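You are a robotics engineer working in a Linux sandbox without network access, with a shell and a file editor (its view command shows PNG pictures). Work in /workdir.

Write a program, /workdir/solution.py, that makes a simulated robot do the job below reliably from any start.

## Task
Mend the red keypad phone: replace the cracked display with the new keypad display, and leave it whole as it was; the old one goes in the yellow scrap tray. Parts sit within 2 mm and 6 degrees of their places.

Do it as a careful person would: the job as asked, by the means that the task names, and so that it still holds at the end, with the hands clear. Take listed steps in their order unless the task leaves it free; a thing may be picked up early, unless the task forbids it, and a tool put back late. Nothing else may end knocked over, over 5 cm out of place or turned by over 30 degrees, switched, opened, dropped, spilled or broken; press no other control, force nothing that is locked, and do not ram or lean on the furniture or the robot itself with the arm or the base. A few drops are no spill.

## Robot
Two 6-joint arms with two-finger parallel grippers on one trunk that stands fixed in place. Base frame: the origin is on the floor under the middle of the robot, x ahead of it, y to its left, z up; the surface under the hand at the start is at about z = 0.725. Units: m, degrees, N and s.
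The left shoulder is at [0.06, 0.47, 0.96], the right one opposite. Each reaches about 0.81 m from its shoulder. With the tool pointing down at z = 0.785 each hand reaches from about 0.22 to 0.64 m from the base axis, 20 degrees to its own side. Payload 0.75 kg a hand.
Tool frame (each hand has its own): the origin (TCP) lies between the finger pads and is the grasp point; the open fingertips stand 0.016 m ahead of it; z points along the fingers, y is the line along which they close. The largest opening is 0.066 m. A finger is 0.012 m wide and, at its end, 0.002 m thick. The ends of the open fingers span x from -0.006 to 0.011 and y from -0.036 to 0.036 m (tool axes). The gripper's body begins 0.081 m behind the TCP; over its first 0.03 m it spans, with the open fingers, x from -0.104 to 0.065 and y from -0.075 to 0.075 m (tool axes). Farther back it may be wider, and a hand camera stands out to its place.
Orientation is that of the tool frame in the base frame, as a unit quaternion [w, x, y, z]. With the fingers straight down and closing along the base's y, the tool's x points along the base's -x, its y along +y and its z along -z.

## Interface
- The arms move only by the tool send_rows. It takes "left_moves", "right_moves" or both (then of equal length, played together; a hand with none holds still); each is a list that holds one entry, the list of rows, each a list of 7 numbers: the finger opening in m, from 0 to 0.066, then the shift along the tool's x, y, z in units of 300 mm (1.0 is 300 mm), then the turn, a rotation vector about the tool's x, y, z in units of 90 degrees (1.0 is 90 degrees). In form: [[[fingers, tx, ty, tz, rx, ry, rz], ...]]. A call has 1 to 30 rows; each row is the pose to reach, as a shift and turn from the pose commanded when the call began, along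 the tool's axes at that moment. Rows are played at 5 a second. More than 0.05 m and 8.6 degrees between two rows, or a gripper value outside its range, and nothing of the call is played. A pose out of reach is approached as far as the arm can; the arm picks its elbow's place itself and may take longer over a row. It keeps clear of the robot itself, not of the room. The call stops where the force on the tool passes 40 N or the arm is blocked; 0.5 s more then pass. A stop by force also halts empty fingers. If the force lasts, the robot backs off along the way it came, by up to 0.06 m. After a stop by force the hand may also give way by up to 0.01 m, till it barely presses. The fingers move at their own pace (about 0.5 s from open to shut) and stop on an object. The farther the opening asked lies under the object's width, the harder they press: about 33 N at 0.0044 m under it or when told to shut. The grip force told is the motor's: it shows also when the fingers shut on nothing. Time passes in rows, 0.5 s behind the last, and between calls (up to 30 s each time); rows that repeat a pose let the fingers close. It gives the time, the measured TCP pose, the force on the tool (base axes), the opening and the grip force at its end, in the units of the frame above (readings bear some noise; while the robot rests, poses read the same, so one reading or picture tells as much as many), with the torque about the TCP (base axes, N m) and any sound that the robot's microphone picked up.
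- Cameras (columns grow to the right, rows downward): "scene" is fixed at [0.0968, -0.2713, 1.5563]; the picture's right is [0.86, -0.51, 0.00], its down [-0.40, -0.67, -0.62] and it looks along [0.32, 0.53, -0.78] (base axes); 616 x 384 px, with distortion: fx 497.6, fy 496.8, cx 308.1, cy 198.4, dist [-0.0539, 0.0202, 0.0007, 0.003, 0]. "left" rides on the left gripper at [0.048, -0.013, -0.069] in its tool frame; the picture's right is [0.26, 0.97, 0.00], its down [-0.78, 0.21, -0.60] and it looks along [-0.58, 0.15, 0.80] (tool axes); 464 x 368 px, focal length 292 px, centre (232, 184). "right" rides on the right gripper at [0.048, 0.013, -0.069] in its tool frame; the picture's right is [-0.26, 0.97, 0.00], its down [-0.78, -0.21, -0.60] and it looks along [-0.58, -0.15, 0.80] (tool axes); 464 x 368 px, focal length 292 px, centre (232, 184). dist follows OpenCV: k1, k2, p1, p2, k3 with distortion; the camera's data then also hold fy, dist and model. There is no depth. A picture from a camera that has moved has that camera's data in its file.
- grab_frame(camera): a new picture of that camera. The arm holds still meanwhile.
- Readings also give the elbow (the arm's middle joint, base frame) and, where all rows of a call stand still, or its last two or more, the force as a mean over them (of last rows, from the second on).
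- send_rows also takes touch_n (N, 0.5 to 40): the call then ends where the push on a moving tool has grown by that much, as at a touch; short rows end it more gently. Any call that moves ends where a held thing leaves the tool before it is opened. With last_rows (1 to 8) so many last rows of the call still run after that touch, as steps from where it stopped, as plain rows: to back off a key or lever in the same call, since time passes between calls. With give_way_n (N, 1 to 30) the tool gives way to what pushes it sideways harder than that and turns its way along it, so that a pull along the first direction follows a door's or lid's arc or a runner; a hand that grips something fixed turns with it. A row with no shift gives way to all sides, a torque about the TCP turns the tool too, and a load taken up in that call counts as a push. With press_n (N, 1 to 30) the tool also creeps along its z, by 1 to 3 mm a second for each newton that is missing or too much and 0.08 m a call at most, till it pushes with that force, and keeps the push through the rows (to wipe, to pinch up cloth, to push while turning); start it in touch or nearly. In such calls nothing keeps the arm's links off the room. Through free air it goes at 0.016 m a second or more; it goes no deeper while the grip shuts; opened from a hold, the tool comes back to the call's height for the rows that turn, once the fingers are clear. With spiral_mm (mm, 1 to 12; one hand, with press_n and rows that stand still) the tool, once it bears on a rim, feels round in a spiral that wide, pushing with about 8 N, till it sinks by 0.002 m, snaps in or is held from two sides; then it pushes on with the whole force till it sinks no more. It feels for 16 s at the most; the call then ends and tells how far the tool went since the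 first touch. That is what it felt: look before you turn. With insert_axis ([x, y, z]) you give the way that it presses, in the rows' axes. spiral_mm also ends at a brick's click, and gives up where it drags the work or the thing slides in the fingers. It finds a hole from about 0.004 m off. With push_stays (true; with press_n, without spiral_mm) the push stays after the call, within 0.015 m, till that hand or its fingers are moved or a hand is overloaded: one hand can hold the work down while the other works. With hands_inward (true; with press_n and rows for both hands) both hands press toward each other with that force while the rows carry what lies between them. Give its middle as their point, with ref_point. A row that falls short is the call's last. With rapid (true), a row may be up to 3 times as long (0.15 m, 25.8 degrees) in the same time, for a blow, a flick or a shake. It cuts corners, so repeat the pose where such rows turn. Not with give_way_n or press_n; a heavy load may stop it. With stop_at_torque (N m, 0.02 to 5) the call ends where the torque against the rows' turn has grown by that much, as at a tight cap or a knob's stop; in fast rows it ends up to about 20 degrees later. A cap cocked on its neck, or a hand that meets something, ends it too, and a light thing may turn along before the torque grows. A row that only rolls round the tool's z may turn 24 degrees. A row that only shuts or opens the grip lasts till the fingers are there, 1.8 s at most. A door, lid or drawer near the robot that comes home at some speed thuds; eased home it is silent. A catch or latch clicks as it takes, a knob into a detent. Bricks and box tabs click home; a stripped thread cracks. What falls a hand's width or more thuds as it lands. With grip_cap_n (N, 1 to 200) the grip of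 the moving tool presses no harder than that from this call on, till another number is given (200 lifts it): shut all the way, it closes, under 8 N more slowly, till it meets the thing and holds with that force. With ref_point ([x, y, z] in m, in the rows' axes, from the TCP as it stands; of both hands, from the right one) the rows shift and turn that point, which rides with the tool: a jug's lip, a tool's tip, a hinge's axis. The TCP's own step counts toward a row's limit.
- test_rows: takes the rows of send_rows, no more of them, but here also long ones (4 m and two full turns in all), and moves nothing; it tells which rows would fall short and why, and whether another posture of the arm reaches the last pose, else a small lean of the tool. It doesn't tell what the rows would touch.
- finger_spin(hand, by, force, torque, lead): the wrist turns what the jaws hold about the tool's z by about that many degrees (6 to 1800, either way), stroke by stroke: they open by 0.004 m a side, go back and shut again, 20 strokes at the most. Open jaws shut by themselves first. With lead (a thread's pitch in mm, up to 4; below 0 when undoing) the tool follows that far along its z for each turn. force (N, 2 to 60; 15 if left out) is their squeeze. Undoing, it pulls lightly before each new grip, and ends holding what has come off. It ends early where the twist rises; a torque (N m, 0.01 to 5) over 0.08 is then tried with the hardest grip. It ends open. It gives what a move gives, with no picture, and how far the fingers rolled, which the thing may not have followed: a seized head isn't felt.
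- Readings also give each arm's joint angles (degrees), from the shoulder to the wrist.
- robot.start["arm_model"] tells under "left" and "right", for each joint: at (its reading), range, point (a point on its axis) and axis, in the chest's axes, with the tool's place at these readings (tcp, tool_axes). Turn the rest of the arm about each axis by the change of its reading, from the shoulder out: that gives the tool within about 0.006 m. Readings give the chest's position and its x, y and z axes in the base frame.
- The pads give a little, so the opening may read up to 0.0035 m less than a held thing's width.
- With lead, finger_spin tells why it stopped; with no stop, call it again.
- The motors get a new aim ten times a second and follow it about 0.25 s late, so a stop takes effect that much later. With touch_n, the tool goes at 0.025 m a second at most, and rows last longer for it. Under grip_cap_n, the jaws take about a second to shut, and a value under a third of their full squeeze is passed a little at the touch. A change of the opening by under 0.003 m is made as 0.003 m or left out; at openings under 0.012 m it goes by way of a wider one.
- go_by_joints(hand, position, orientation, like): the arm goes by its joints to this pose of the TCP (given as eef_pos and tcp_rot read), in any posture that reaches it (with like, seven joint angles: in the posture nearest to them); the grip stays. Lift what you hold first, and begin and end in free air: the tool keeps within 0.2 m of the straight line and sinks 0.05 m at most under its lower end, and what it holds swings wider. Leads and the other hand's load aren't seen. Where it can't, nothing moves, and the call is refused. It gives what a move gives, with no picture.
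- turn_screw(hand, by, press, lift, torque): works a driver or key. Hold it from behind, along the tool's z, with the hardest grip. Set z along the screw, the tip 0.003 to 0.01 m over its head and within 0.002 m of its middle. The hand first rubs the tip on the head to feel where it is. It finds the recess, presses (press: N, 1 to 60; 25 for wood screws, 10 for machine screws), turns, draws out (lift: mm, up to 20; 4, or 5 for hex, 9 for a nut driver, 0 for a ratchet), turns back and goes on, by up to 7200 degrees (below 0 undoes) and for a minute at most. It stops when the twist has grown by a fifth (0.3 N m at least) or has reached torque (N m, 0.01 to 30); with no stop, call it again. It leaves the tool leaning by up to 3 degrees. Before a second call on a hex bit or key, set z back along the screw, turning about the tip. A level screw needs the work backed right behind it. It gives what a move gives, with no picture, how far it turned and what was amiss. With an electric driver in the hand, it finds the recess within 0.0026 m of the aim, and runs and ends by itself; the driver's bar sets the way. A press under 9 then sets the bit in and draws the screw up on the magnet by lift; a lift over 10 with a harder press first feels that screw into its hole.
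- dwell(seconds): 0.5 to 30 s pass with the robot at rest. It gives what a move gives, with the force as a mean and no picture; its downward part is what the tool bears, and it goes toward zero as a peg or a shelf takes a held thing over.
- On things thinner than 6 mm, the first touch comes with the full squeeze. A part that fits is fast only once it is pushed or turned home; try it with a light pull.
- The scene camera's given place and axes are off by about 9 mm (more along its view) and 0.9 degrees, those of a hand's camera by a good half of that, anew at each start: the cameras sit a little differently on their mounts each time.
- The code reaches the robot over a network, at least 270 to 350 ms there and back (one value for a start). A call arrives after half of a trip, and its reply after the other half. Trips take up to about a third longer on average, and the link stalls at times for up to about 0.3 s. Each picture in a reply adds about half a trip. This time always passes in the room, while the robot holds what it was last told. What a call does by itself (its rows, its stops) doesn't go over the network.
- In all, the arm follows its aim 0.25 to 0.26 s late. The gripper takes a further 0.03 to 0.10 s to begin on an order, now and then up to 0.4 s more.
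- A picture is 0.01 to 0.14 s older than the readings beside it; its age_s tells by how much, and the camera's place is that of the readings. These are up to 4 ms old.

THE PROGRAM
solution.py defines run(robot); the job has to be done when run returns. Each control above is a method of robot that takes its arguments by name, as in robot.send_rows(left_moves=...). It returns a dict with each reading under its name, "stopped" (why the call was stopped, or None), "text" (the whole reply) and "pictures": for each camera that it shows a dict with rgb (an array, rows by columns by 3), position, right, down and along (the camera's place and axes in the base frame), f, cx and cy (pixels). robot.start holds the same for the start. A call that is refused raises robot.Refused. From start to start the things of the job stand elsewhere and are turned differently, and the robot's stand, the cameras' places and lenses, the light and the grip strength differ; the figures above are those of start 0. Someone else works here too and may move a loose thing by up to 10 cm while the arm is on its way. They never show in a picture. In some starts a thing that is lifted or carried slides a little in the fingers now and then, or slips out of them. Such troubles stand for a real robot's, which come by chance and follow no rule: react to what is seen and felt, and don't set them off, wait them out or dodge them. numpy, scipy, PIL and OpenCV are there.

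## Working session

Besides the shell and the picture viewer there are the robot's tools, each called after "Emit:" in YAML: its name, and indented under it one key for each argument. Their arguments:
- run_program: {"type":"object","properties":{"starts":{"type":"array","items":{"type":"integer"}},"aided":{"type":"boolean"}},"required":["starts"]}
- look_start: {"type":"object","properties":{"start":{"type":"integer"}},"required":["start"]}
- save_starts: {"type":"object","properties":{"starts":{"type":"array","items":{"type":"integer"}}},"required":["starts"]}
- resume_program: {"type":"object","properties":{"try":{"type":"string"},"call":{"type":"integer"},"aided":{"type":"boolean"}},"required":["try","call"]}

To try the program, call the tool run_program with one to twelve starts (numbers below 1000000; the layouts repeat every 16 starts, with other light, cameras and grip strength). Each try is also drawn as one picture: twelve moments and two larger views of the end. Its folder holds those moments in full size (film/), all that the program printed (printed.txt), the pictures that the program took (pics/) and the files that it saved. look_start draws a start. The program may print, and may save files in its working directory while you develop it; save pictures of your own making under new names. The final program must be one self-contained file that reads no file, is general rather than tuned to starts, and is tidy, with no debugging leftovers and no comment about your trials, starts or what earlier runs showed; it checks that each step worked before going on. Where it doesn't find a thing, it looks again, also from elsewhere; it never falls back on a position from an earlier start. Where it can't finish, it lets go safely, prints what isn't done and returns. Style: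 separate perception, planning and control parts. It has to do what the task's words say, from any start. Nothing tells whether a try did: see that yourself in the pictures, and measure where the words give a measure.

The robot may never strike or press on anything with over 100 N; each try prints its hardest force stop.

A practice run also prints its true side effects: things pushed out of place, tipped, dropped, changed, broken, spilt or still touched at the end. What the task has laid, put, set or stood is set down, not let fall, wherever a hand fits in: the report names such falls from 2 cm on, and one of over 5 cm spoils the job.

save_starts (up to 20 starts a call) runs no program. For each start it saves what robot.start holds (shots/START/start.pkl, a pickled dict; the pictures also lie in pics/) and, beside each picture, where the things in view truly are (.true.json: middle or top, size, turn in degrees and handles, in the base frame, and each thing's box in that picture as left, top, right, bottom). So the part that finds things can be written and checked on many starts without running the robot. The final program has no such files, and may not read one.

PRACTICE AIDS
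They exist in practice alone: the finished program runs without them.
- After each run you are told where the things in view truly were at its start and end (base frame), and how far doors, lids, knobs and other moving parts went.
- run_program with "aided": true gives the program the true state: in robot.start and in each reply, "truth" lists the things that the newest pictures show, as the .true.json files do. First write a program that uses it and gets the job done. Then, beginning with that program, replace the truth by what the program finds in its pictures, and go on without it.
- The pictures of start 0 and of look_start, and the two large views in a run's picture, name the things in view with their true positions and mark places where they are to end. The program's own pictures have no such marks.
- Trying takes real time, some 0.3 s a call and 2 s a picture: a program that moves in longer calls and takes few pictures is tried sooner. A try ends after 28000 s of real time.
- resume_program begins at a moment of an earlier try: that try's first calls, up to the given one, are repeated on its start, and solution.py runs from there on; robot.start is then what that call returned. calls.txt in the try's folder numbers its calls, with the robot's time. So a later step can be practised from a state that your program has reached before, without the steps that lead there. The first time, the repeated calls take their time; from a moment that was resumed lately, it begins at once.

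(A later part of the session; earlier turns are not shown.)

```bash
cd /workdir && cat src/c_hand.py
```

```text
TABLE_HEIGHT = 727.0
TRAVEL_HEIGHT = 45.0
HOVER = 16.0
GRIP_TOLERANCE = np.array([1.5, 1.2, 0.4, 0.6, 1.0, 0.7])
RETIRED_POSTURE = np.array([20.0, 0.0, 100.0, 0.0, 80.0, 20.0])
FIRST_TOUCH, SQUEEZE = 5.0, 25.0
RESTING = (4, 4, 3, 1.5, 1.5, 4)
IN_FINGERS = np.array([3, 1.5, 3, 3, 6, 1.5])


class Hand:
    """An arm with its camera: looks at things and handles them, in the bench's frame."""

    def __init__(self, robot, name, places):
        self.robot, self.name, self.places = robot, name, places
        self.arm = Arm(robot, name)
        self.mount = inverse(View(robot.start["pictures"][name]).camera) @ self.arm.tip
        self.bearings = None
        self.at_work = self.calibrated = False
        self.held = self.pinch = self.grasp = None
        self.trim = 0.0  # how much higher to grip in the phone, as failed grips have shown

    # Looking

    def tip(self):
        return self.bearings.tip(self.arm.joints)

    def camera(self):
        return self.tip() @ inverse(self.mount)

    def snapshot(self):
        return dev_picture(self)  #DEV
        return View(self.robot.grab_frame(camera=self.name)["pictures"][self.name])

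    def picture(self, of=None):
        """A view in which the fingers, and whatever else they hold than the thing looked for, are marked as in the way."""
        view = self.snapshot()
        view.hide_fingers(self.mount, self.arm.opening)
        if self.held and self.held is not of:
            view.hidden |= view.shadow_of(apply(self.mount @ self.grasp, self.held.corners * (1.2, 1, 1)))
        return view

    def calibrate(self):
        """Finds, once, how the camera sits on the hand. Tells whether that is known."""
        if not self.calibrated:
            view = self.snapshot()
            match = find_mount(view, self.mount, self.arm.opening)
            log('   mount', to_six(inverse(self.mount) @ match.pose), '%.2f %d' % (match.share, match.seen), view.spread); dev_save(view)  #DEV
            if match.share > 0.7:
                self.mount, self.calibrated = match.pose, True
        return self.calibrated

    def find_bench(self, first):
        """The pose of the vice, which may be some centimetres from where the bearings put it, or None.

        The `first` time, the closed phone tells which way round it stands.
        """
        view, model = self.picture(), phone_edges if first else vice_edges
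        expected = inverse(self.camera())
        starts = [expected] + [m for m, _ in view.sweep(model, expected, 110, 2.0)]
        starts = [m @ turn(z=yaw) for m in starts for yaw in (0, 180)
                  if first or (inverse(expected) @ m @ turn(z=yaw))[0, 0] > 0]
        matches = [view.fit(model, m, (20, 20, 20, 5, 5, 5), (16, 10, 6, 4, 3, 3)) for m in starts]
        match = max(matches, key=lambda m: m.seen * m.share)
        log('   bench', to_six(inverse(expected) @ match.pose), '%.2f %d' % (match.share, match.seen), sorted(int(m.seen * m.share) for m in matches)); view.fit(model, match.pose, (1,) * 6, (3,)); view.fits = view.fits[-1:]; dev_save(view)  #DEV
        return self.camera() @ match.pose if match.good(0.7 if first else 0.6) and match.seen > 120 else None

    def take_bearings(self, tip):
        """Notes that the fingertips are seen to be at `tip`."""
        if not self.bearings.sightings:
            bench = level(self.arm.tip @ inverse(tip))
            self.bearings = Bearings(self.arm.kin, shift(z=TABLE_HEIGHT - bench[2, 3]) @ bench)
        self.bearings.add(self.arm.joints, tip)

    def measure(self, thing, guess, sigma, spans, least=0.6):
        """The pose of a thing near `guess`, or None. Over the phone the same picture corrects the bearings."""
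        view = self.picture(thing)
        bench = inverse(self.camera())
        if thing is not TRAY and beside_tray(guess, self.places[TRAY]):
            view.hidden |= view.shadow_of(apply(bench @ self.places[TRAY], TRAY.corners))
        match = find_near(view, thing, bench @ guess, sigma, spans)
        if thing in TWO_SIDED - {self.held} and lies_loose(thing, guess) and (match.share < 0.88 or face_down(guess)):
            match = either_side(view, thing, match)
        if not match.good(least): dev_save(view); log('   ', view.name, thing.name[:7], 'NOT SEEN %.2f %d' % (match.share, match.seen))  #DEV
        if not match.good(least):
            return None
        note = '%.2f %d' % (match.share, match.seen)  #DEV
        if (np.abs(self.tip()[:3, 3]) < (70, 40, 100)).all():
            view.hidden |= view.shadow_of(apply(match.pose, thing.corners * (1.1, 1, 1)))
            vice = view.fit(bench_edges, bench, (2, 2, 2, 0.5, 0.5, 0.5))
            if vice.share < 0.8:
                rival = view.fit(bench_edges, bench, (4, 4, 3, 1, 1, 1), start=view.scan(bench_edges, bench, (9, 9, 0), 1.0))
                vice = rival if rival.share > vice.share + 0.1 else vice
            note += ' / %.2f %d dpred %s' % (vice.share, vice.seen, (inverse(vice.pose) @ self.mount)[:3, 3] - self.tip()[:3, 3])  #DEV
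            if vice.share < 0.6 and vice.in_sight > 90:
                dev_save(view); log('    vice', note)  #DEV
                raise Trouble("the vice is not where it was")
            if vice.good():
                self.take_bearings(inverse(vice.pose) @ self.mount)
        dev_save(view); found = self.camera() @ match.pose  #DEV
        log('   ', view.name, thing.name[:7], 'off' if in_phone(found) else 'at', to_six(inverse(thing.seat) @ found if in_phone(found) else found), note)  #DEV
        return self.camera() @ match.pose

    def see(self, thing, guess, span=5):
        where = self.measure(thing, guess, ASKEW if face_down(guess) else RESTING, (span, span, 0))
        if where is None:
            raise Trouble(f"the {thing.name} is not where it was expected")
        return where

    def see_held(self):
        """Measures anew how the held part sits in the fingers, and returns its pose."""
        self.check_hold()
        axes = np.abs(self.pinch.frame[:3, :3])
        sigma = np.r_[axes @ IN_FINGERS[:3], axes @ IN_FINGERS[3:]]
        where = self.measure(self.held, self.tip() @ self.grasp, sigma, axes @ (7.1, 2.1, 4.1))
        if where is None:
            raise Trouble(f"the {self.held.name} is not seen in the fingers")
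        self.grasp = inverse(self.tip()) @ where
        log('        grasp', to_six(inverse(self.grasp) @ turn(x=180)), 'op %.1f' % self.arm.opening, 'F', self.arm.force)  #DEV
        return where

    def holds(self):
        return bool(self.held) and max(self.pinch.width - self.pinch.tab - 4.5, 1.5) < self.arm.opening < self.pinch.width + 1.5

    def check_hold(self):
        if not self.holds():
            raise Trouble(f"the fingers do not hold the {self.held.name}")

    # Moving

    def move(self, *tips, pace=20.0, free=True):
        self.arm.move([self.bearings.joints_for(tip, self.arm.joints) for tip in tips], pace, free)

    def trace(self, steps):
        """Goes through steps of a fingertip pose and a force to push with."""
        path = [self.bearings.joints_for(tip, self.arm.joints) for tip, _ in steps]
        self.arm.trace(path, [self.bearings.bench[:3, :3] @ force for _, force in steps])

    def lowest(self, tip):
        """The height of the lowest point of the fingers and of what they hold, with the fingertips at `tip`."""
        points = block(-FINGER_HALF, FINGER_HALF, self.arm.opening / 2, 0.0, 0.0)
        if self.held:
            points = np.vstack([points, apply(self.grasp, self.held.corners)])
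        return apply(tip, points)[:, 2].min()

    def rise(self, height=TRAVEL_HEIGHT, pace=8.0):
        """Goes straight up till the fingers and what they hold are at a height."""
        goal = shift(z=height - self.lowest(self.tip())) @ self.tip()
        for _ in range(5):
            if self.lowest(self.tip()) > height - 3:
                return
            self.move(goal, pace=pace)
            log('        rise', gap(self.tip(), goal))  #DEV
        raise Trouble(f"the {self.name} hand does not come up")

    def jump_over(self, tip):
        self.arm.jump_to(self.bearings.posture_for(shift(z=40) @ tip))

    def reach_across(self, tip):
        """Goes to a pose in the air with the wrist bent up, so that the fingers can point at the other hand."""
        self.arm.jump_to(self.bearings.posture_for(tip, WRIST_UP))

    def travel(self, tip):
        """Goes, clear of all on the mat, to a pose or to over it."""
        goal = shift(z=max(0.0, TRAVEL_HEIGHT - self.lowest(tip))) @ tip
        if abs(self.bearings.posture_for(goal)[5] - self.arm.joints[5]) > 120 or self.arm.joints[4] < WRIST_UP / 5:
            self.rise(TRAVEL_HEIGHT + 40)
            self.jump_over(goal)
        self.rise()
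        self.move(goal)
        log('        travel', gap(self.tip(), goal))  #DEV

    def settle(self, tip, tolerance, tries=6):
        """Moves till the fingertips are within `tolerance` (mm and degrees, bench axes) of a pose, or held up."""
        aim, held_up = tip, 0
        for count in range(tries):
            self.arm.approach(self.bearings.joints_for(aim, self.arm.joints))
            miss = gap(self.tip(), tip)
            log('        settle', count, miss)  #DEV
            held_up = held_up + 1 if miss[2] > 2.5 else 0
            if (np.abs(miss) < tolerance).all() or held_up == 2:
                break
            aim = offset(aim, -np.clip(miss, -1.5, 1.5) / (count + 2))

    def go_and_look(self, tip):
        """Goes to a viewpoint, with the fingers wide open."""
        if not self.at_work:
            self.jump_over(tip)
            self.at_work = True
        self.rise()
        self.arm.fingers = WIDE_OPEN
        self.travel(tip)

    def retire(self, ahead=340.0, aside=0.8):
        """Goes up and aside, out of the other arm's way."""
        kin = self.arm.kin
        if self.at_work:
            self.rise(110.0, pace=20.0)
        tip = shift(ahead, aside * kin.shoulder[1], kin.shoulder[2] + 20) @ turn(y=180)
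        self.arm.jump_to(kin.joints_for(tip, RETIRED_POSTURE))
        self.at_work = False

    # Handling

    def hover(self, part, where, grip):
        """Brings the open fingers over a part that lies near `where`; returns its pose, at once if it lies much otherwise."""
        self.rise()
        self.arm.fingers = grip.opening
        self.travel(grip.on(where, HOVER))
        expected, where = where, self.see(part, where, 20)
        off = np.abs(gap(self.tip(), grip.on(where, HOVER)))
        if (off[:3].max() > 6 or off[3:].max() > 4) and alike(where, expected):
            self.move(grip.on(where, HOVER), pace=10.0)
            where = self.see(part, where, 20)
        return where

    def close_in(self, part, where, grip):
        """Brings the open fingers down round a part; returns its pose."""
        self.settle(grip.on(where, part.size[2] + 2), (2, 1.8, 2, 1, 1, 1))
        where = self.see(part, where)
        trim, limits, tolerance = self.trim, (6, 3, 3, 3), GRIP_TOLERANCE.copy()
        if not near_seat(part, where):
            trim, limits, tolerance[2] = 0.0, (6, 3), max(tolerance[2], (part.flank - grip.foot - LEAST_BITE) / 3)
        for hopeless in limits:
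            self.settle(grip.on(where, trim), GRIP_TOLERANCE, tries=8)
            where = self.see(part, where)
            off = (np.abs(gap(self.tip(), grip.on(where, trim))) / tolerance).max()
            if off < 1.3 or off > hopeless:
                break
        if off > 3:
            raise Snag(f"the fingers do not get round the {part.name}")
        return where

    def take(self, part, where, grip):
        """Grips the part over which the hand hovers, and lifts it."""
        where = self.close_in(part, where, grip)
        self.held, self.pinch, self.grasp = part, grip.pinch, inverse(self.tip()) @ where
        log('        before', to_six(inverse(self.grasp) @ turn(x=180)))  #DEV
        self.squeeze()
        if not self.holds():
            if near_seat(part, where):
                self.trim = np.clip(self.trim + 0.4 * np.sign(self.arm.opening - grip.pinch.width), -0.8, 1.2)
            raise Snag(f"the fingers shut beside the {part.name}")
        gripped = self.tip()
        self.move(shift(z=13) @ gripped, pace=3.0, free=False)
        log('        lift', gap(self.tip(), gripped), self.arm.force)  #DEV
        if gap(self.tip(), gripped)[2] < 3:
            self.let_go()
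            if part.rails and near_seat(part, where) and grip.pinch is part.pinches[0]:
                self.pry(part, where, grip)
            raise Snag(f"the {part.name} does not come off")
        self.rise(self.lowest(gripped) + 13, pace=3.0)
        self.see_held()

    def take_over(self, part, where, grip):
        """Closes in on the face of a part that the other hand holds up near `where`, and grips it."""
        self.arm.fingers = grip.opening
        for height in (STANDOFF, 25, 12, -1.5, -1.5, -1.5):
            goal = where @ shift(z=height) @ grip.tip
            if height == STANDOFF:
                self.reach_across(goal)
            self.settle(goal, (1.5, 1.5, 1.5, 1, 1, 1), tries=3)
            where = self.measure(part, where, ASKEW, (28, 28, 0) if height == STANDOFF else (6, 6, 0), 0.45)
            if where is None:
                raise Trouble(f"the {part.name} is not seen in the other hand")
            log('      over', height, to_six(inverse(where @ shift(z=height) @ grip.tip) @ self.tip()), self.arm.force)  #DEV
            if (np.abs(gap(self.tip(), where @ shift(z=-1.5) @ grip.tip)) < 2.2).all():
                self.held, self.pinch, self.grasp = part, grip.pinch, inverse(self.tip()) @ where
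                self.squeeze()
                return self.check_hold()
        raise Trouble(f"the fingers do not get round the {part.name}")

    def stand_back(self):
        """Opens the fingers, draws them back the way they point, and retires."""
        self.held = None
        self.arm.set_fingers(self.arm.opening + 12)
        self.move(self.tip() @ shift(z=-STANDOFF), pace=8.0)
        self.retire()

    def squeeze(self):
        for force in (FIRST_TOUCH, SQUEEZE):
            self.arm.set_fingers(0, grip_cap_n=force)

    def pry(self, part, where, grip):
        """Loosens a wedged part: pinches one side of it against the far side of the phone's body and rolls that side up."""
        def at(side, roll):
            return (shift(part.seat[0, 3], -side * BODY_HALF, BODY_FLANK - part.foot) @ turn(x=side * roll)
                    @ shift(y=side * (BODY_HALF + part.size[1] / 2) / 2) @ grip.tip)

        side = max((-1, 1), key=lambda side: self.arm.kin.spare_reach(self.bearings.bench @ at(side, 12)))
        self.arm.fingers = WIDE_OPEN
        for height, tolerance in ((12, 2.0), (0, (1.8, 0.8, 0.5, 1, 1, 1))):
            self.see(part, where, 10)
            self.settle(shift(z=height) @ at(side, 6), tolerance)
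        self.squeeze()
        try:
            self.move(at(side, 12), pace=1.5, free=False)
        finally:
            self.arm.set_fingers(WIDE_OPEN)

    def let_go(self):
        """Opens the fingers and lifts them off the part; returns where it should lie."""
        where = self.tip() @ self.grasp
        if self.holds():
            self.arm.relax()
        self.held = None
        self.arm.set_fingers(self.pinch.width + RELEASE)
        self.rise(self.lowest(self.tip()) + HOVER, pace=5.0)
        return where

    def carry(self, place):
        """Brings the held part over a place."""
        self.travel(place @ inverse(self.grasp))
        self.see_held()

    def set_down(self, place):
        """Lowers the held part from over `place` till it rests there, and lets go."""
        tip = place @ inverse(self.grasp)
        self.settle(shift(z=10) @ tip, (2, 1.5, 2, 1, 1, 1), tries=2)
        self.move(shift(z=3) @ tip, pace=4.0, free=False)
        for depth in (1, 3, 5, 7):
            self.move(shift(z=-depth) @ tip, pace=2.0, free=False)
            log('        down', gap(self.tip(), tip), self.arm.force)  #DEV
            if gap(self.tip(), tip)[2] > 1.5 - depth:
                break
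        part, where = self.held, self.let_go()
        return shift(z=apply(where, part.corners)[:, 2].min() - part.upright(level(where))[2, 3]) @ level(where)

    def insert(self, flush):
        """Works the held part into its place in the phone, far end first, and lets go.

        It is set down tilted and short of its place, swept from side to side till that end
        drops between the walls, slid home and laid flat.
        """
        part = self.held
        short, home = -1.6 * part.slide, 0.4 * part.slide
        down, along = np.array([0.0, 0.0, -1.0]), np.array([part.slide, 0.0, 0.0])

        def at(x, y=0.0, z=0.0, pitch=part.tilt, yaw=0.0):
            rise = part.size[0] / 2 * np.sin(np.radians(pitch))
            return part.seat @ shift(x, y, z + rise) @ turn(y=pitch, z=yaw) @ inverse(self.grasp)

        self.travel(at(short, z=part.depth + 8))
        self.see_held()
        for _ in range(4):
            self.move(at(short, z=part.depth + 8), pace=8.0)
            self.see_held()
            self.settle(at(short, z=part.depth + 3), (1.0, 1.0, 1.2, 0.5, 0.7, 0.35))
            self.see_held()
            self.trace([(at(short, z=z), down * 2 * (z < 0.1)) for z in np.linspace(part.depth + 2, 0, 6)]
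                       + [(at(short, y), down * 2.5) for y in 1.8 * np.sin(np.arange(1, 13) * np.pi / 6)]
                       + [(at(x), down * 2.5 + along) for x in (short / 2, 0, home, home)])
            heights = corner_heights(part, self.see_held()) - flush
            log('      tilted', heights)  #DEV
            if heights[2:].max() < 0.6 * part.depth:
                break
        pitches = np.r_[np.linspace(part.tilt, 0, 13)[1:], np.zeros(5)]
        self.trace([(at(home, 0.5 * np.sin(i * np.pi / 2), 0.0, pitch, 0.4 * np.sin(i * np.pi / 3)), down * 4 + along)
                    for i, pitch in enumerate(pitches)])
        log('      flat', corner_heights(part, self.see_held()) - flush)  #DEV
        return self.let_go()

    def press(self, part, where, grip):
        """Pushes a part home with a fingertip on each of its sides. Tells whether it snapped."""
        corner = np.clip(grip.lean / 4, -1, 1) * FINGER_HALF * grip.tip[0, 0]
        touch = level(where) @ shift(corner, 0, part.size[2] - part.foot) @ grip.tip
        self.arm.fingers = 2 * part.rails - FINGER_THICK
        self.move(shift(z=10) @ touch)
        self.settle(shift(z=3.5) @ touch, (1.5, 0.8, 1.5, 0.7, 1.5, 1.5))
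        snaps = self.arm.snaps
        self.trace([(shift(z=z) @ touch, np.zeros(3)) for z in (2, 1, 0)])
        for force in (8, 14, 19, 24, 28):
            self.trace([(shift(z=-0.6) @ touch, np.array([0, 0, -force * share])) for share in (0.8, 1, 1)])
            log('      press', force, self.arm.force, gap(self.tip(), touch))  #DEV
            if self.arm.snaps > snaps:
                break
        self.rise(self.lowest(touch) + HOVER, pace=5.0)
        return self.arm.snaps > snaps
```

```bash
cd /workdir && cat src/b_plan.py src/c_arm.py
```

```text
# ---------------------------------------------------------------- planning

class Trouble(Exception):
    """A step did not work out."""


class Snag(Trouble):
    """The fingers did not get hold of a part."""


PADS = [patch(-18, 18, 17, -95)] + [patch(x - 15, x + 15, 13, y) for x in (-50, 50) for y in (100, 185)]
GROUND = [Solid(patch(-999, 999, 999), -4.0), Solid(MAT, 0.0)] + [Solid(pad, 7.0) for pad in PADS]
FIXTURE = [Solid(patch(-80, 80, 42), 11.5), Solid(patch(-68.5, 68.5, 17), 23.4), Solid(patch(-55.6, 55.6, BODY_HALF), 28.3)]
TRAY_INSIDE, TRAY_FLOOR = TRAY.solid.holes[0][1], 4.0
TRAY_BOTTOM = Solid(TRAY.solid.area, TRAY_FLOOR)
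GRIPPER_FACE = np.array([(x, y, -97.0) for x in np.linspace(-107.4, 62, 8) for y in np.linspace(-75, 75, 7)])
STAND_FRONT, STAND_TOP = 210.0, 836.0
LEANS, LOOSE_LEANS = range(-12, 37, 3), range(-36, 49, 6)
DEEPEST_FOOT, LEAST_BITE, RELEASE = 0.3, 1.2, 7.0
WRIST_UP, STANDOFF = -60.0, 60.0


def hand_pose(lean, yaw=0.0):
    """Fingers down and leaning ahead, with the camera on the far side."""
    return turn(z=yaw) @ turn(y=-lean) @ turn(x=180)


def alike(a, b, most=(25, 25, 6, 8, 8, 15)):
    """Whether two poses differ by less than `most` (mm and degrees)."""
    return bool((np.abs(gap(a, b)) < most).all())


def in_phone(where):
    return bool(abs(where[0, 3]) < 60 and abs(where[1, 3]) < 30 and where[2, 3] > 20)


def near_seat(part, where):
    """Whether a part lies in or just on its place in the phone."""
    return alike(where, part.seat, (4, 3, 6, 6, 6, 8))


def lies_loose(part, where):
    return where[2, 3] < 50 and not near_seat(part, where)


def in_tray(part, where, tray):
    return covers(TRAY.solid.area, apply(inverse(tray) @ where, part.corners), 1.0).all()


def corner_heights(part, where):
    """How far the corners of a part stand above its place in the phone: the near two, then the far two."""
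    return apply(inverse(part.seat) @ where, part.corners[:4])[:, 2]


def height_over_seat(part, where, flush=0.0):
    """How far a part's highest corner stands above `flush`; infinite unless the part is lined up with its place."""
    off = np.abs(to_six(inverse(part.seat) @ where))
    return (corner_heights(part, where) - flush).max() if off[:2].max() < 1.5 and off[5] < 4 else np.inf


def beside_tray(where, tray):
    """Whether a part lies so close by the tray that the rim may hide some of it."""
    middle = (inverse(tray) @ where)[:3, 3]
    return middle[2] < 30 and covers(TRAY.solid.area, middle, 35.0) and not covers(TRAY.solid.area, middle, 0.0)


def box_round(points, margin=0.0):
    return np.array([points[:, :2].min(0) - margin, points[:, :2].max(0) + margin])


def overlap(a, b):
    return (a[0] < b[1]).all() and (b[0] < a[1]).all()


def room_for(thing, where):
    """Boxes on the mat that a thing needs: for itself with its tab, and for the fingers that grip it."""
    length, width = thing.size[:2] / 2
    near, far = (-18, 12) if slant(where) < 6 else (-length - 20, length + 15)
    return (box_round(apply(where, block(min(thing.tab, 0) - length - 3, max(thing.tab, 0) + length + 3, width + 3, 0, 0))),
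            box_round(apply(where, block(near, far, width + 12, 0, 0))))


def stand_clearance(tip):
    face = apply(tip, GRIPPER_FACE)
    return np.maximum(face[:, 0] - STAND_FRONT, face[:, 2] - STAND_TOP).min()


class Grip:
    """How a hand holds a part: `tip` is the pose of the fingertips in the part's frame; they come `play` clear of each side."""

    def __init__(self, hand, pinch, lean, yaw, foot, play):
        self.hand, self.pinch, self.lean, self.foot = hand, pinch, lean, foot
        self.tip = pinch.frame @ shift(z=foot + FINGER_HALF * abs(np.sin(np.radians(lean)))) @ hand_pose(lean, yaw)
        self.opening = min(pinch.width + 2 * play, WIDE_OPEN)

    def on(self, where, height=0.0):
        """The pose of the fingertips on a part that lies at `where`, or `height` over it on their way down."""
        tip = (level(where) if slant(where) < 2.5 else where) @ self.tip
        return shift(*(height * unit((0, 0, 1) - tip[2, 1] * tip[:3, 1]))) @ tip


class Planner:
    """Chooses hands, grips and places. All poses are in the bench's frame."""

    def __init__(self, hands, places):
        self.hands, self.places = hands, places
        self.mat = shift()
        self.snags = []  # fingertip poses in which a grip has failed
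        self.mishaps = []  # fingertip poses in which the present step has gone wrong in any way
        self.note = ()  #DEV

    def strain(self, hand, tips):
        """A cost for poses that near the end of the arm's reach or the robot's stand, roll the wrist far, or have failed."""
        kin, costs, sides = hand.arm.kin, [], set()
        for tip in tips:
            tip = hand.bearings.bench @ tip
            spare = kin.spare_reach(tip)
            clear = stand_clearance(tip) if spare >= 8 else -1
            if clear < 0:
                return np.inf
            swing = kin.swing(tip)
            sides.add(swing < 0)
            costs.append(max(0, 55 - spare) ** 2 / 80 + max(0, 20 - clear) ** 2 / 40 + max(0, abs(swing) - 100) / 4)
        return max(costs) + 12 * (True in sides) + 40 * (len(sides) - 1) + 8 * sum(map(self.mishaps_at, tips))

    def mishaps_at(self, tip):
        return sum(np.abs(tip - other)[:2, 3].max() < 15 and np.abs(tip - other)[:3, :3].max() < 0.15 for other in self.mishaps)

    @staticmethod
    def reaches(hand, tip, margin=4.0):
        """Whether a hand gets to a pose with its joints `margin` off their stops."""
        kin = hand.arm.kin
        joints = hand.bearings.posture_for(tip)
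        arrives = np.abs(to_six(inverse(tip) @ hand.bearings.tip(joints))).max() < 0.1
        within = (joints > kin.range[:, 0] + margin).all() and (joints < kin.range[:, 1] - margin).all()
        return arrives and within and stand_clearance(kin.forward(joints)) > 4

    def cheapest(self, options, margin=4.0, allowed=lambda result: True):
        """Of options (cost, hand, fingertip poses, result), the result of the cheapest that is allowed and within reach."""
        ranked = [(cost + (0 if hand.at_work else 6) + self.strain(hand, tips), hand, tips, result)
                  for cost, hand, tips, result in options]
        for cost, hand, tips, result in sorted(ranked, key=lambda option: option[0])[:2000]:
            if cost < np.inf and allowed(result) and all(self.reaches(hand, tip, margin) for tip in tips):
                self.note = ('cost %.1f' % cost, 'spare', [int(hand.arm.kin.spare_reach(hand.bearings.bench @ t)) for t in tips], 'clear', [int(stand_clearance(hand.bearings.bench @ t)) for t in tips], 'swing', [int(hand.arm.kin.swing(hand.bearings.bench @ t)) for t in tips])  #DEV
                return result
        return None

    def clearance(self, points, part, margin=1.5):
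        """How high the lowest of these points stands over whatever is under it, leaving out `part`."""
        placed = [(shift(), FIXTURE), (self.mat, GROUND)] + [
            (thing.upright(where), [thing.solid] + [TRAY_BOTTOM] * (thing is TRAY))
            for thing, where in self.places.items() if thing is not part]
        return min(solid.clearance(local, margin).min()
                   for where, solids in placed for local in [apply(inverse(where), points)] for solid in solids)

    def grounded(self, part, where):
        """A part's pose, raised by as much as it seems to be sunk into what it lies on."""
        return shift(z=np.clip(-self.clearance(apply(where, part.corners), part, -1.5), 0, 3)) @ where

    def finger_room(self, part, where, grip, opening=None):
        """How high the open fingers stand over what lies round a part; the gripper's body must stay well clear."""
        tip = grip.on(where)
        if self.clearance(apply(tip, GRIPPER_FACE), part, 12.0) < 8:
            return -np.inf
        return self.clearance(apply(tip, finger_points(opening or grip.opening, (0, 4, 10, 20, 35, 55))), part)

    def snags_at(self, tip):
        return sum(np.linalg.norm((tip - snag)[:2, 3]) < 9 and abs(tip[:3, 1] @ snag[:3, 1]) > 0.8 for snag in self.snags)

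    def grips(self, part, where):
        """The grips across a part's middle, with their costs, in which it can be taken from where it is."""
        seated, rests = near_seat(part, where), self.grounded(part, where)
        for hand, lean, yaw, play in itertools.product(self.hands, LEANS, (0, 180), (9.0,) if seated else (5.5, 3.5)):
            grip = Grip(hand, part.pinches[0], lean, yaw, part.foot, play)
            if self.strain(hand, [grip.on(where)]) == np.inf or self.snags_at(grip.on(where)) > (2 if seated else 0):
                continue
            if seated or (slant(where) < 6 and not face_down(where) and self.finger_room(part, rests, grip) > -0.8):
                yield (lean - 10) ** 2 / 40 + 4 * (play < 5), grip

    def loose_grips(self, part, where):
        """The best few grips of each kind, with their costs, for a part that leans or is hemmed in."""
        rests = self.grounded(part, where)
        for hand, pinch, yaw in itertools.product(self.hands, part.pinches_at(where), (0, 180)):
            options = []
            for lean, play in itertools.product(LOOSE_LEANS, (5.0, 3.0)):
                deepest = Grip(hand, pinch, lean, yaw, DEEPEST_FOOT, play)
                tip = deepest.on(where)
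                strain = self.strain(hand, [tip])
                room = self.finger_room(part, rests, deepest) if strain < np.inf else -np.inf
                if room > -6:
                    foot = DEEPEST_FOOT + max(0.0, 0.7 - room)
                    cost = (15 * max(0.0, 3.0 - (part.flank - foot)) + max(0.0, 2.0 - room) + 8 / play + 25 * self.snags_at(tip)
                            + (lean - 10) ** 2 / 80 + 30 * abs(tip[2, 1]) + np.linalg.norm(pinch.frame[:2, 3]) / 3)
                    options.append((cost + strain, cost, Grip(hand, pinch, lean, yaw, min(foot, part.flank - LEAST_BITE), play)))
            for _, cost, grip in sorted(options, key=lambda option: option[0])[:8]:
                if self.reaches(hand, grip.on(where)):
                    yield cost, grip

    def free_spots(self, part, origin):
        """Free places on the mat, with their costs; that grows with the way from `origin`."""
        onto_mat = inverse(self.mat)
        rooms = [room_for(thing, onto_mat @ where) for thing, where in self.places.items()
                 if thing is not part and not in_phone(where)]
        solid = PADS + [box_round(apply(onto_mat, VICE.points), 3.0)] + [body for body, _ in rooms]
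        crowding, needs = part.size[0] / 9, room_for(part, shift())
        for x, y in itertools.product(range(-80, 81, 10), range(-207, 209, 5)):
            body, fingers = (box + (x, y) for box in needs)
            if (covers(MAT, body, 0.01).all() and not any(overlap(body, box) or overlap(fingers, box) for box in solid)
                    and not any(overlap(body, box) for _, box in rooms)):
                yield np.hypot(x - origin[0], y - origin[1]) / 25 + (crowding if y < 0 else 0), self.mat @ shift(x, y)

    def in_the_way(self, part):
        """The loose parts that leave the fingers no room round a part."""
        room = room_for(part, self.places[part])[1]
        return [other for other, where in self.places.items()
                if other not in (part, TRAY) and not in_phone(where) and not in_tray(other, where, self.places[TRAY])
                and overlap(room, room_for(other, where)[0])]

    @staticmethod
    def at_seat(part, tip):
        return [part.seat @ tip, part.seat @ turn(y=part.tilt) @ tip]

    def laying(self, part, grips, origin, strict):
        """Of grips, each with its cost and the poses it has to reach first, the best to lay a part on the mat, and the spot.

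        If `strict`, only spots count from which the part can later be taken where it has to go.
        """
        spots = list(self.free_spots(part, origin))
        onward = self.scrapping if part is OLD_DISPLAY else self.fitting

        @functools.lru_cache(None)
        def leads_on(index):
            return onward(part, spots[index][1]) is not None

        def allowed(result):
            grip, index = result
            room = self.finger_room(part, spots[index][1], grip, grip.pinch.width + RELEASE)
            return room > -0.5 and (not strict or leads_on(index))

        plan = self.cheapest(((cost + far, grip.hand, tips + [spot @ grip.tip], (grip, index))
                              for cost, grip, tips in grips for index, (far, spot) in enumerate(spots)), allowed=allowed)
        return plan and (plan[0], spots[plan[1]][1])

    def parking(self, part, where):
        """A grip in which to take a part, and a spot on the mat where it is to lie face up."""
        if face_down(where):
            return self.giving(part, where)
        seated = near_seat(part, where)
        origin, back = (0, 0) if seated else where[:2, 3], seated and part is not OLD_DISPLAY
        grips = list(self.grips(part, where))
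        plan = self.laying(part, [(cost, grip, [grip.on(where)] + back * self.at_seat(part, grip.tip))
                                  for cost, grip in grips], origin, True)
        if plan is None:
            grips = [(cost, grip, [grip.on(where)]) for cost, grip in (*grips, *self.loose_grips(part, where))]
            plan = self.laying(part, grips, origin, True) or self.laying(part, grips, origin, False)
        return plan

    def giving(self, part, where):
        """A grip on a part that lies face down from which the other hand can take it over, and where that lays it."""
        taking = functools.lru_cache(None)(functools.partial(self.taking, part))
        grip = self.cheapest(((cost, grip.hand, [grip.on(where)], grip) for cost, grip in self.loose_grips(part, where)),
                             allowed=lambda grip: taking(grip.hand, grip.pinch))
        return grip and (grip, taking(grip.hand, grip.pinch)[1])

    def taking(self, part, giver, given):
        """A grip for the other hand on the face of a part that `giver` holds at the pinch `given`, and a spot to lay it on."""
        hand = next(hand for hand in self.hands if hand is not giver)
        grips = [((lean - 10) ** 2 / 80 + np.linalg.norm(pinch.frame[:2, 3]) / 3 + max(0, 30 - pinch.distance(given)) / 2,
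                  Grip(hand, pinch, lean, yaw, DEEPEST_FOOT, 6.0), [])
                 for pinch in part.pinches if pinch.distance(given) > 18 and pinch.width > 20
                 for lean in LOOSE_LEANS if lean >= 0 for yaw in (0, 180)]
        return self.laying(part, grips, (0, 0), True) or self.laying(part, grips, (0, 0), False)

    def meeting(self, giver, grip):
        """A pose in the air, midway between the arms, in which the part that `giver` holds faces the hand of `grip`."""
        taker, bench = grip.hand, grip.hand.bearings.bench
        middle = inverse(bench) @ shift(min(bench[0, 3], 400), 0, bench[2, 3])
        side, options = np.sign(taker.arm.kin.shoulder[1]), []
        for height, rise, spin in itertools.product((150, 220), (0, 20), range(0, 360, 30)):
            where = middle @ shift(z=height) @ turn(x=side * (rise - 90)) @ turn(z=spin)
            giving, taking = where @ inverse(giver.grasp), where @ grip.tip
            ease = min(self.ease(giver, giving), *(self.ease(taker, where @ shift(z=z) @ grip.tip) for z in (0, STANDOFF)))
            if ease > 8:
                cost = height / 20 - rise / 5 - min(ease, 25) - 5 * taking[2, 0] + 15 * self.mishaps_at(giving)
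                options.append((cost, where))
        if not options:
            raise Trouble("the hands cannot meet")
        self.note = ('cost %.1f' % min(o[0] for o in options),)  #DEV
        return min(options, key=lambda option: option[0])[1]

    @staticmethod
    def ease(hand, tip):
        """How far (degrees) an arm with its wrist bent up is from its stops and from a straight wrist; 0 if out of bounds."""
        kin, joints = hand.arm.kin, hand.bearings.posture_for(tip, WRIST_UP)
        if np.abs(gap(hand.bearings.tip(joints), tip)).max() > 0.1 or apply(tip, GRIPPER_FACE)[:, 2].min() < 55:
            return 0.0
        return min(*(joints - kin.range[:, 0]), *(kin.range[:, 1] - joints), -joints[4] - 15, 100 - abs(joints[3]))

    def fitting(self, part, where):
        """A grip in which a part can be both taken and fitted, and its place in the phone."""
        return self.cheapest((cost, grip.hand, [grip.on(where)] + self.at_seat(part, grip.tip), (grip, part.seat))
                             for cost, grip in self.grips(part, where))

    def tray_poses(self, part, tip):
        """Poses, with their costs, in which a part held so stands on the tray's floor with the fingers clear of its rim."""
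        tray = self.places[TRAY]
        fingers = apply(tip, finger_points(part.size[1] + 6, (0, 20)))
        for yaw, pitch in itertools.product(range(-180, 180, 12), (0, 8, 16)):
            turned = turn(z=yaw) @ turn(y=-pitch * np.sign(tip[0, 0]))
            low, high = box_round(apply(turned, np.vstack([part.corners, fingers])))
            margin = (TRAY_INSIDE - (high - low) / 2).min()
            lift = TRAY_FLOOR - apply(turned, part.corners)[:, 2].min()
            yield pitch / 2 + max(0, 8 - margin), tray @ shift(*(-(low + high) / 2), lift) @ turned

    def scrapping(self, part, where):
        """A grip in which a part can be both taken and laid in the tray, and its place there."""
        return self.cheapest((cost + more, grip.hand, [grip.on(where), place @ grip.tip], (grip, place))
                             for cost, grip in self.grips(part, where) for more, place in self.tray_poses(part, grip.tip))

    def place_in_tray(self, part, hand):
        tip = inverse(hand.grasp)
        return self.cheapest(((cost, hand, [place @ tip], place) for cost, place in self.tray_poses(part, tip)), 1.5)

    def viewpoint(self, hand, point, distance):
        """A pose from which the hand's camera sees a point ahead of the fingers."""
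        ahead, back = -heading(hand.bearings.bench), shift(0.47 * distance - 5, 0, -distance)
        poses = (((lean - 20) ** 2 / 60 + abs(yaw) / 8, shift(*point) @ hand_pose(lean, ahead + yaw) @ back)
                 for lean in range(5, 61, 5) for yaw in range(-60, 61, 15))
        return self.cheapest((cost, hand, [tip], tip) for cost, tip in poses)


# ----------------------------------------------------------------- control

class Arm:
    """Moves one arm in the frame of its own readings, making up for its soft joints.

    A joint hangs off its command by as much as its load makes it sag, and its friction
    lets it follow only once the command is a further way (the slack) beyond that.
    """

    SAG = np.array([0.0, 1.15, 1.1, 4.0, 1.2, 0.0])  # degrees for each kg m
    SLACK = np.array([0.3, 0.19, 0.44, 0.17, 0.14, 0.31])  # degrees
    LOADED_SLACK = np.array([0.0, 0.56, 0.0, 0.0, 0.0, 0.0])  # degrees for each kg m
    STIFFNESS = np.array([1.0, 4.1, 3.0, 0.6, 1.6, 0.5])  # N m for each degree

    def __init__(self, robot, name):
        self.robot, self.name = robot, name
        self.kin = Kinematics(robot.start, name)
        self.fingers = WIDE_OPEN
        self.snaps = 0
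        self.take_reading(robot.start)
        self.command, self.doubt = self.tip, 10.0
        self.rest()

    def rest(self):
        self.aim, self.sense = self.joints, np.zeros(6)

    def take_reading(self, reply):
        w, x, y, z = reply[self.name + "_tcp_rot"]
        tool = pose(Rotation.from_quat([x, y, z, w]).as_matrix(), np.array(reply[self.name + "_eef_pos"]) * 1000)
        self.tip = tool @ TIP
        self.joints = self.kin.joints_for(self.tip, np.array(reply[self.name + "_joint angles"])[self.kin.moving])
        self.opening = reply[self.name + "_opening"] * 1000
        self.snaps += any(line.startswith("heard") and "snap" in line for line in reply["text"].splitlines())
        self.force = np.array(reply[self.name + "_ft_force"]); self.reply = reply  #DEV
        if extra(reply) and reply["time_s"] > 0: log('      TEXT', extra(reply))  #DEV

    def call(self, control, **arguments):
        try:
            reply = control(**arguments)
        except self.robot.Refused as refusal:
            raise Trouble(f"a move was refused ({refusal})") from refusal
        self.take_reading(reply)
        return reply

    def command_for(self, joints, sense=0.0, force=(0.0, 0.0, 0.0)):
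        """The pose to command for the joints to reach these angles, each moving the way that `sense` tells."""
        loads = self.kin.loads(joints)
        slack = self.SLACK + self.LOADED_SLACK * np.abs(loads)
        push = self.kin.torques(joints, force) / self.STIFFNESS
        return self.kin.forward(joints - self.SAG * loads + sense * slack + push)

    def play(self, tips, **options):
        """Commands these poses of the fingertips, one to a row; a step too long for a row is split."""
        steps = []
        for last, tip in zip([self.command] + tips, tips):
            steps += between(last, tip, 40.0, 7.0)
        while steps:
            back = TIP @ inverse(self.command)
            sixes = [to_six(back @ tip @ inverse(TIP)) for tip in steps[:30]]
            rows = [[self.fingers / 1000, *(six[:3] / 300).tolist(), *(six[3:] / 90).tolist()] for six in sixes]
            reply = self.call(self.robot.send_rows, **{self.name + "_moves": [rows]}, **options)
            self.command, steps = steps[len(rows) - 1], steps[len(rows):]
            if not self.check(reply):
                return False
        return True

    def check(self, reply):
        """Whether a move went its whole way. Only a thing that is let go of may end it early."""
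        if not reply["stopped"] and "out of reach" not in reply["text"]:
            return True
        self.command, self.doubt = self.command_for(self.joints), 10.0
        self.rest()
        if self.fingers > 0 and "left the tool" in reply["text"]:
            return False
        raise Trouble(f"a move ended early ({reply['stopped'] or 'out of reach'})")

    def set_fingers(self, opening, **options):
        self.fingers = min(float(opening), WIDE_OPEN)
        self.play([self.command] * 3, **options)

    def relax(self):
        """Takes off whatever the arm pushes with."""
        self.play([self.command_for(self.joints)] * 2)
        self.rest()

    def jump(self, tip, like):
        """Goes through free air by the joints, into the posture nearest to `like`."""
        tool = tip @ inverse(TIP)
        x, y, z, w = Rotation.from_matrix(tool[:3, :3]).as_quat().tolist()
        reply = self.call(self.robot.go_by_joints, hand=self.name, position=(tool[:3, 3] / 1000).tolist(),
                          orientation=[w, x, y, z], like=np.insert(like, 2, 0.0).tolist())
        self.command, self.doubt = tip, 0.1
        self.rest()
        self.check(reply)

    def jump_to(self, joints):
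        """Goes through free air to these joint angles; in short steps if the wrist has to pass its straight position."""
        start = self.joints
        count = 1 if start[4] * joints[4] > 0 else int(abs(joints[4] - start[4]) / 16) + 1
        log('        JUMP', joints, count)  #DEV
        for step in np.linspace(start, joints, count + 1)[1:]:
            self.jump(self.kin.forward(step), step)

    def move(self, goals, pace, free):
        """Goes in straight lines through sets of joint angles and ends with every joint in the middle of its slack.

        What a move that ends in free air misses by tells how far the commanded pose is mistaken.
        """
        last, tips = self.joints, []
        for goal in goals:
            for step in between(self.kin.forward(last), self.kin.forward(goal), pace, 4.5):
                joints = self.kin.joints_for(step, last)
                tips.append(self.command_for(joints, np.clip((joints - last) / 0.04, -1, 1)))
                last = joints
            tips.append(tips[-1])
        whole = self.play(tips + [self.command_for(last)])
        self.rest()
        if free and whole:
            miss = to_six(inverse(self.kin.forward(last)) @ self.tip)
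            gain, most = self.doubt / (1 + self.doubt), 2 * (1 + self.doubt)
            self.command = self.command @ to_pose(gain * np.clip(miss, -most, most))
            self.doubt = gain + 0.02

    def approach(self, joints):
        """Comes to joint angles anew from behind and above, since a joint that hardly moves ends anywhere in its slack.

        The way back in is gone by the joints, which is more exact than rows are.
        """
        tip = self.kin.forward(joints)
        outward = unit(apply(tip, self.kin.wrist) - self.kin.shoulder)
        self.move([self.kin.joints_for(shift(*((0, 0, 3) - 2.5 * outward)) @ tip, joints)], 8.0, True)
        for sense in (np.clip((joints - self.joints) / 0.04, -1, 1), 0.0):
            self.jump(self.command_for(joints, sense), joints)

    def trace(self, path, forces):
        """Goes through a path of joint angles while it pushes with the given forces (N, base axes)."""
        tips = []
        for joints, force in zip(path, forces):
            self.sense = np.clip(self.sense + (joints - self.aim) / 0.04, -1, 1)
            self.aim = joints
            tips.append(self.command_for(joints, self.sense, force))
        self.play(tips)
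```

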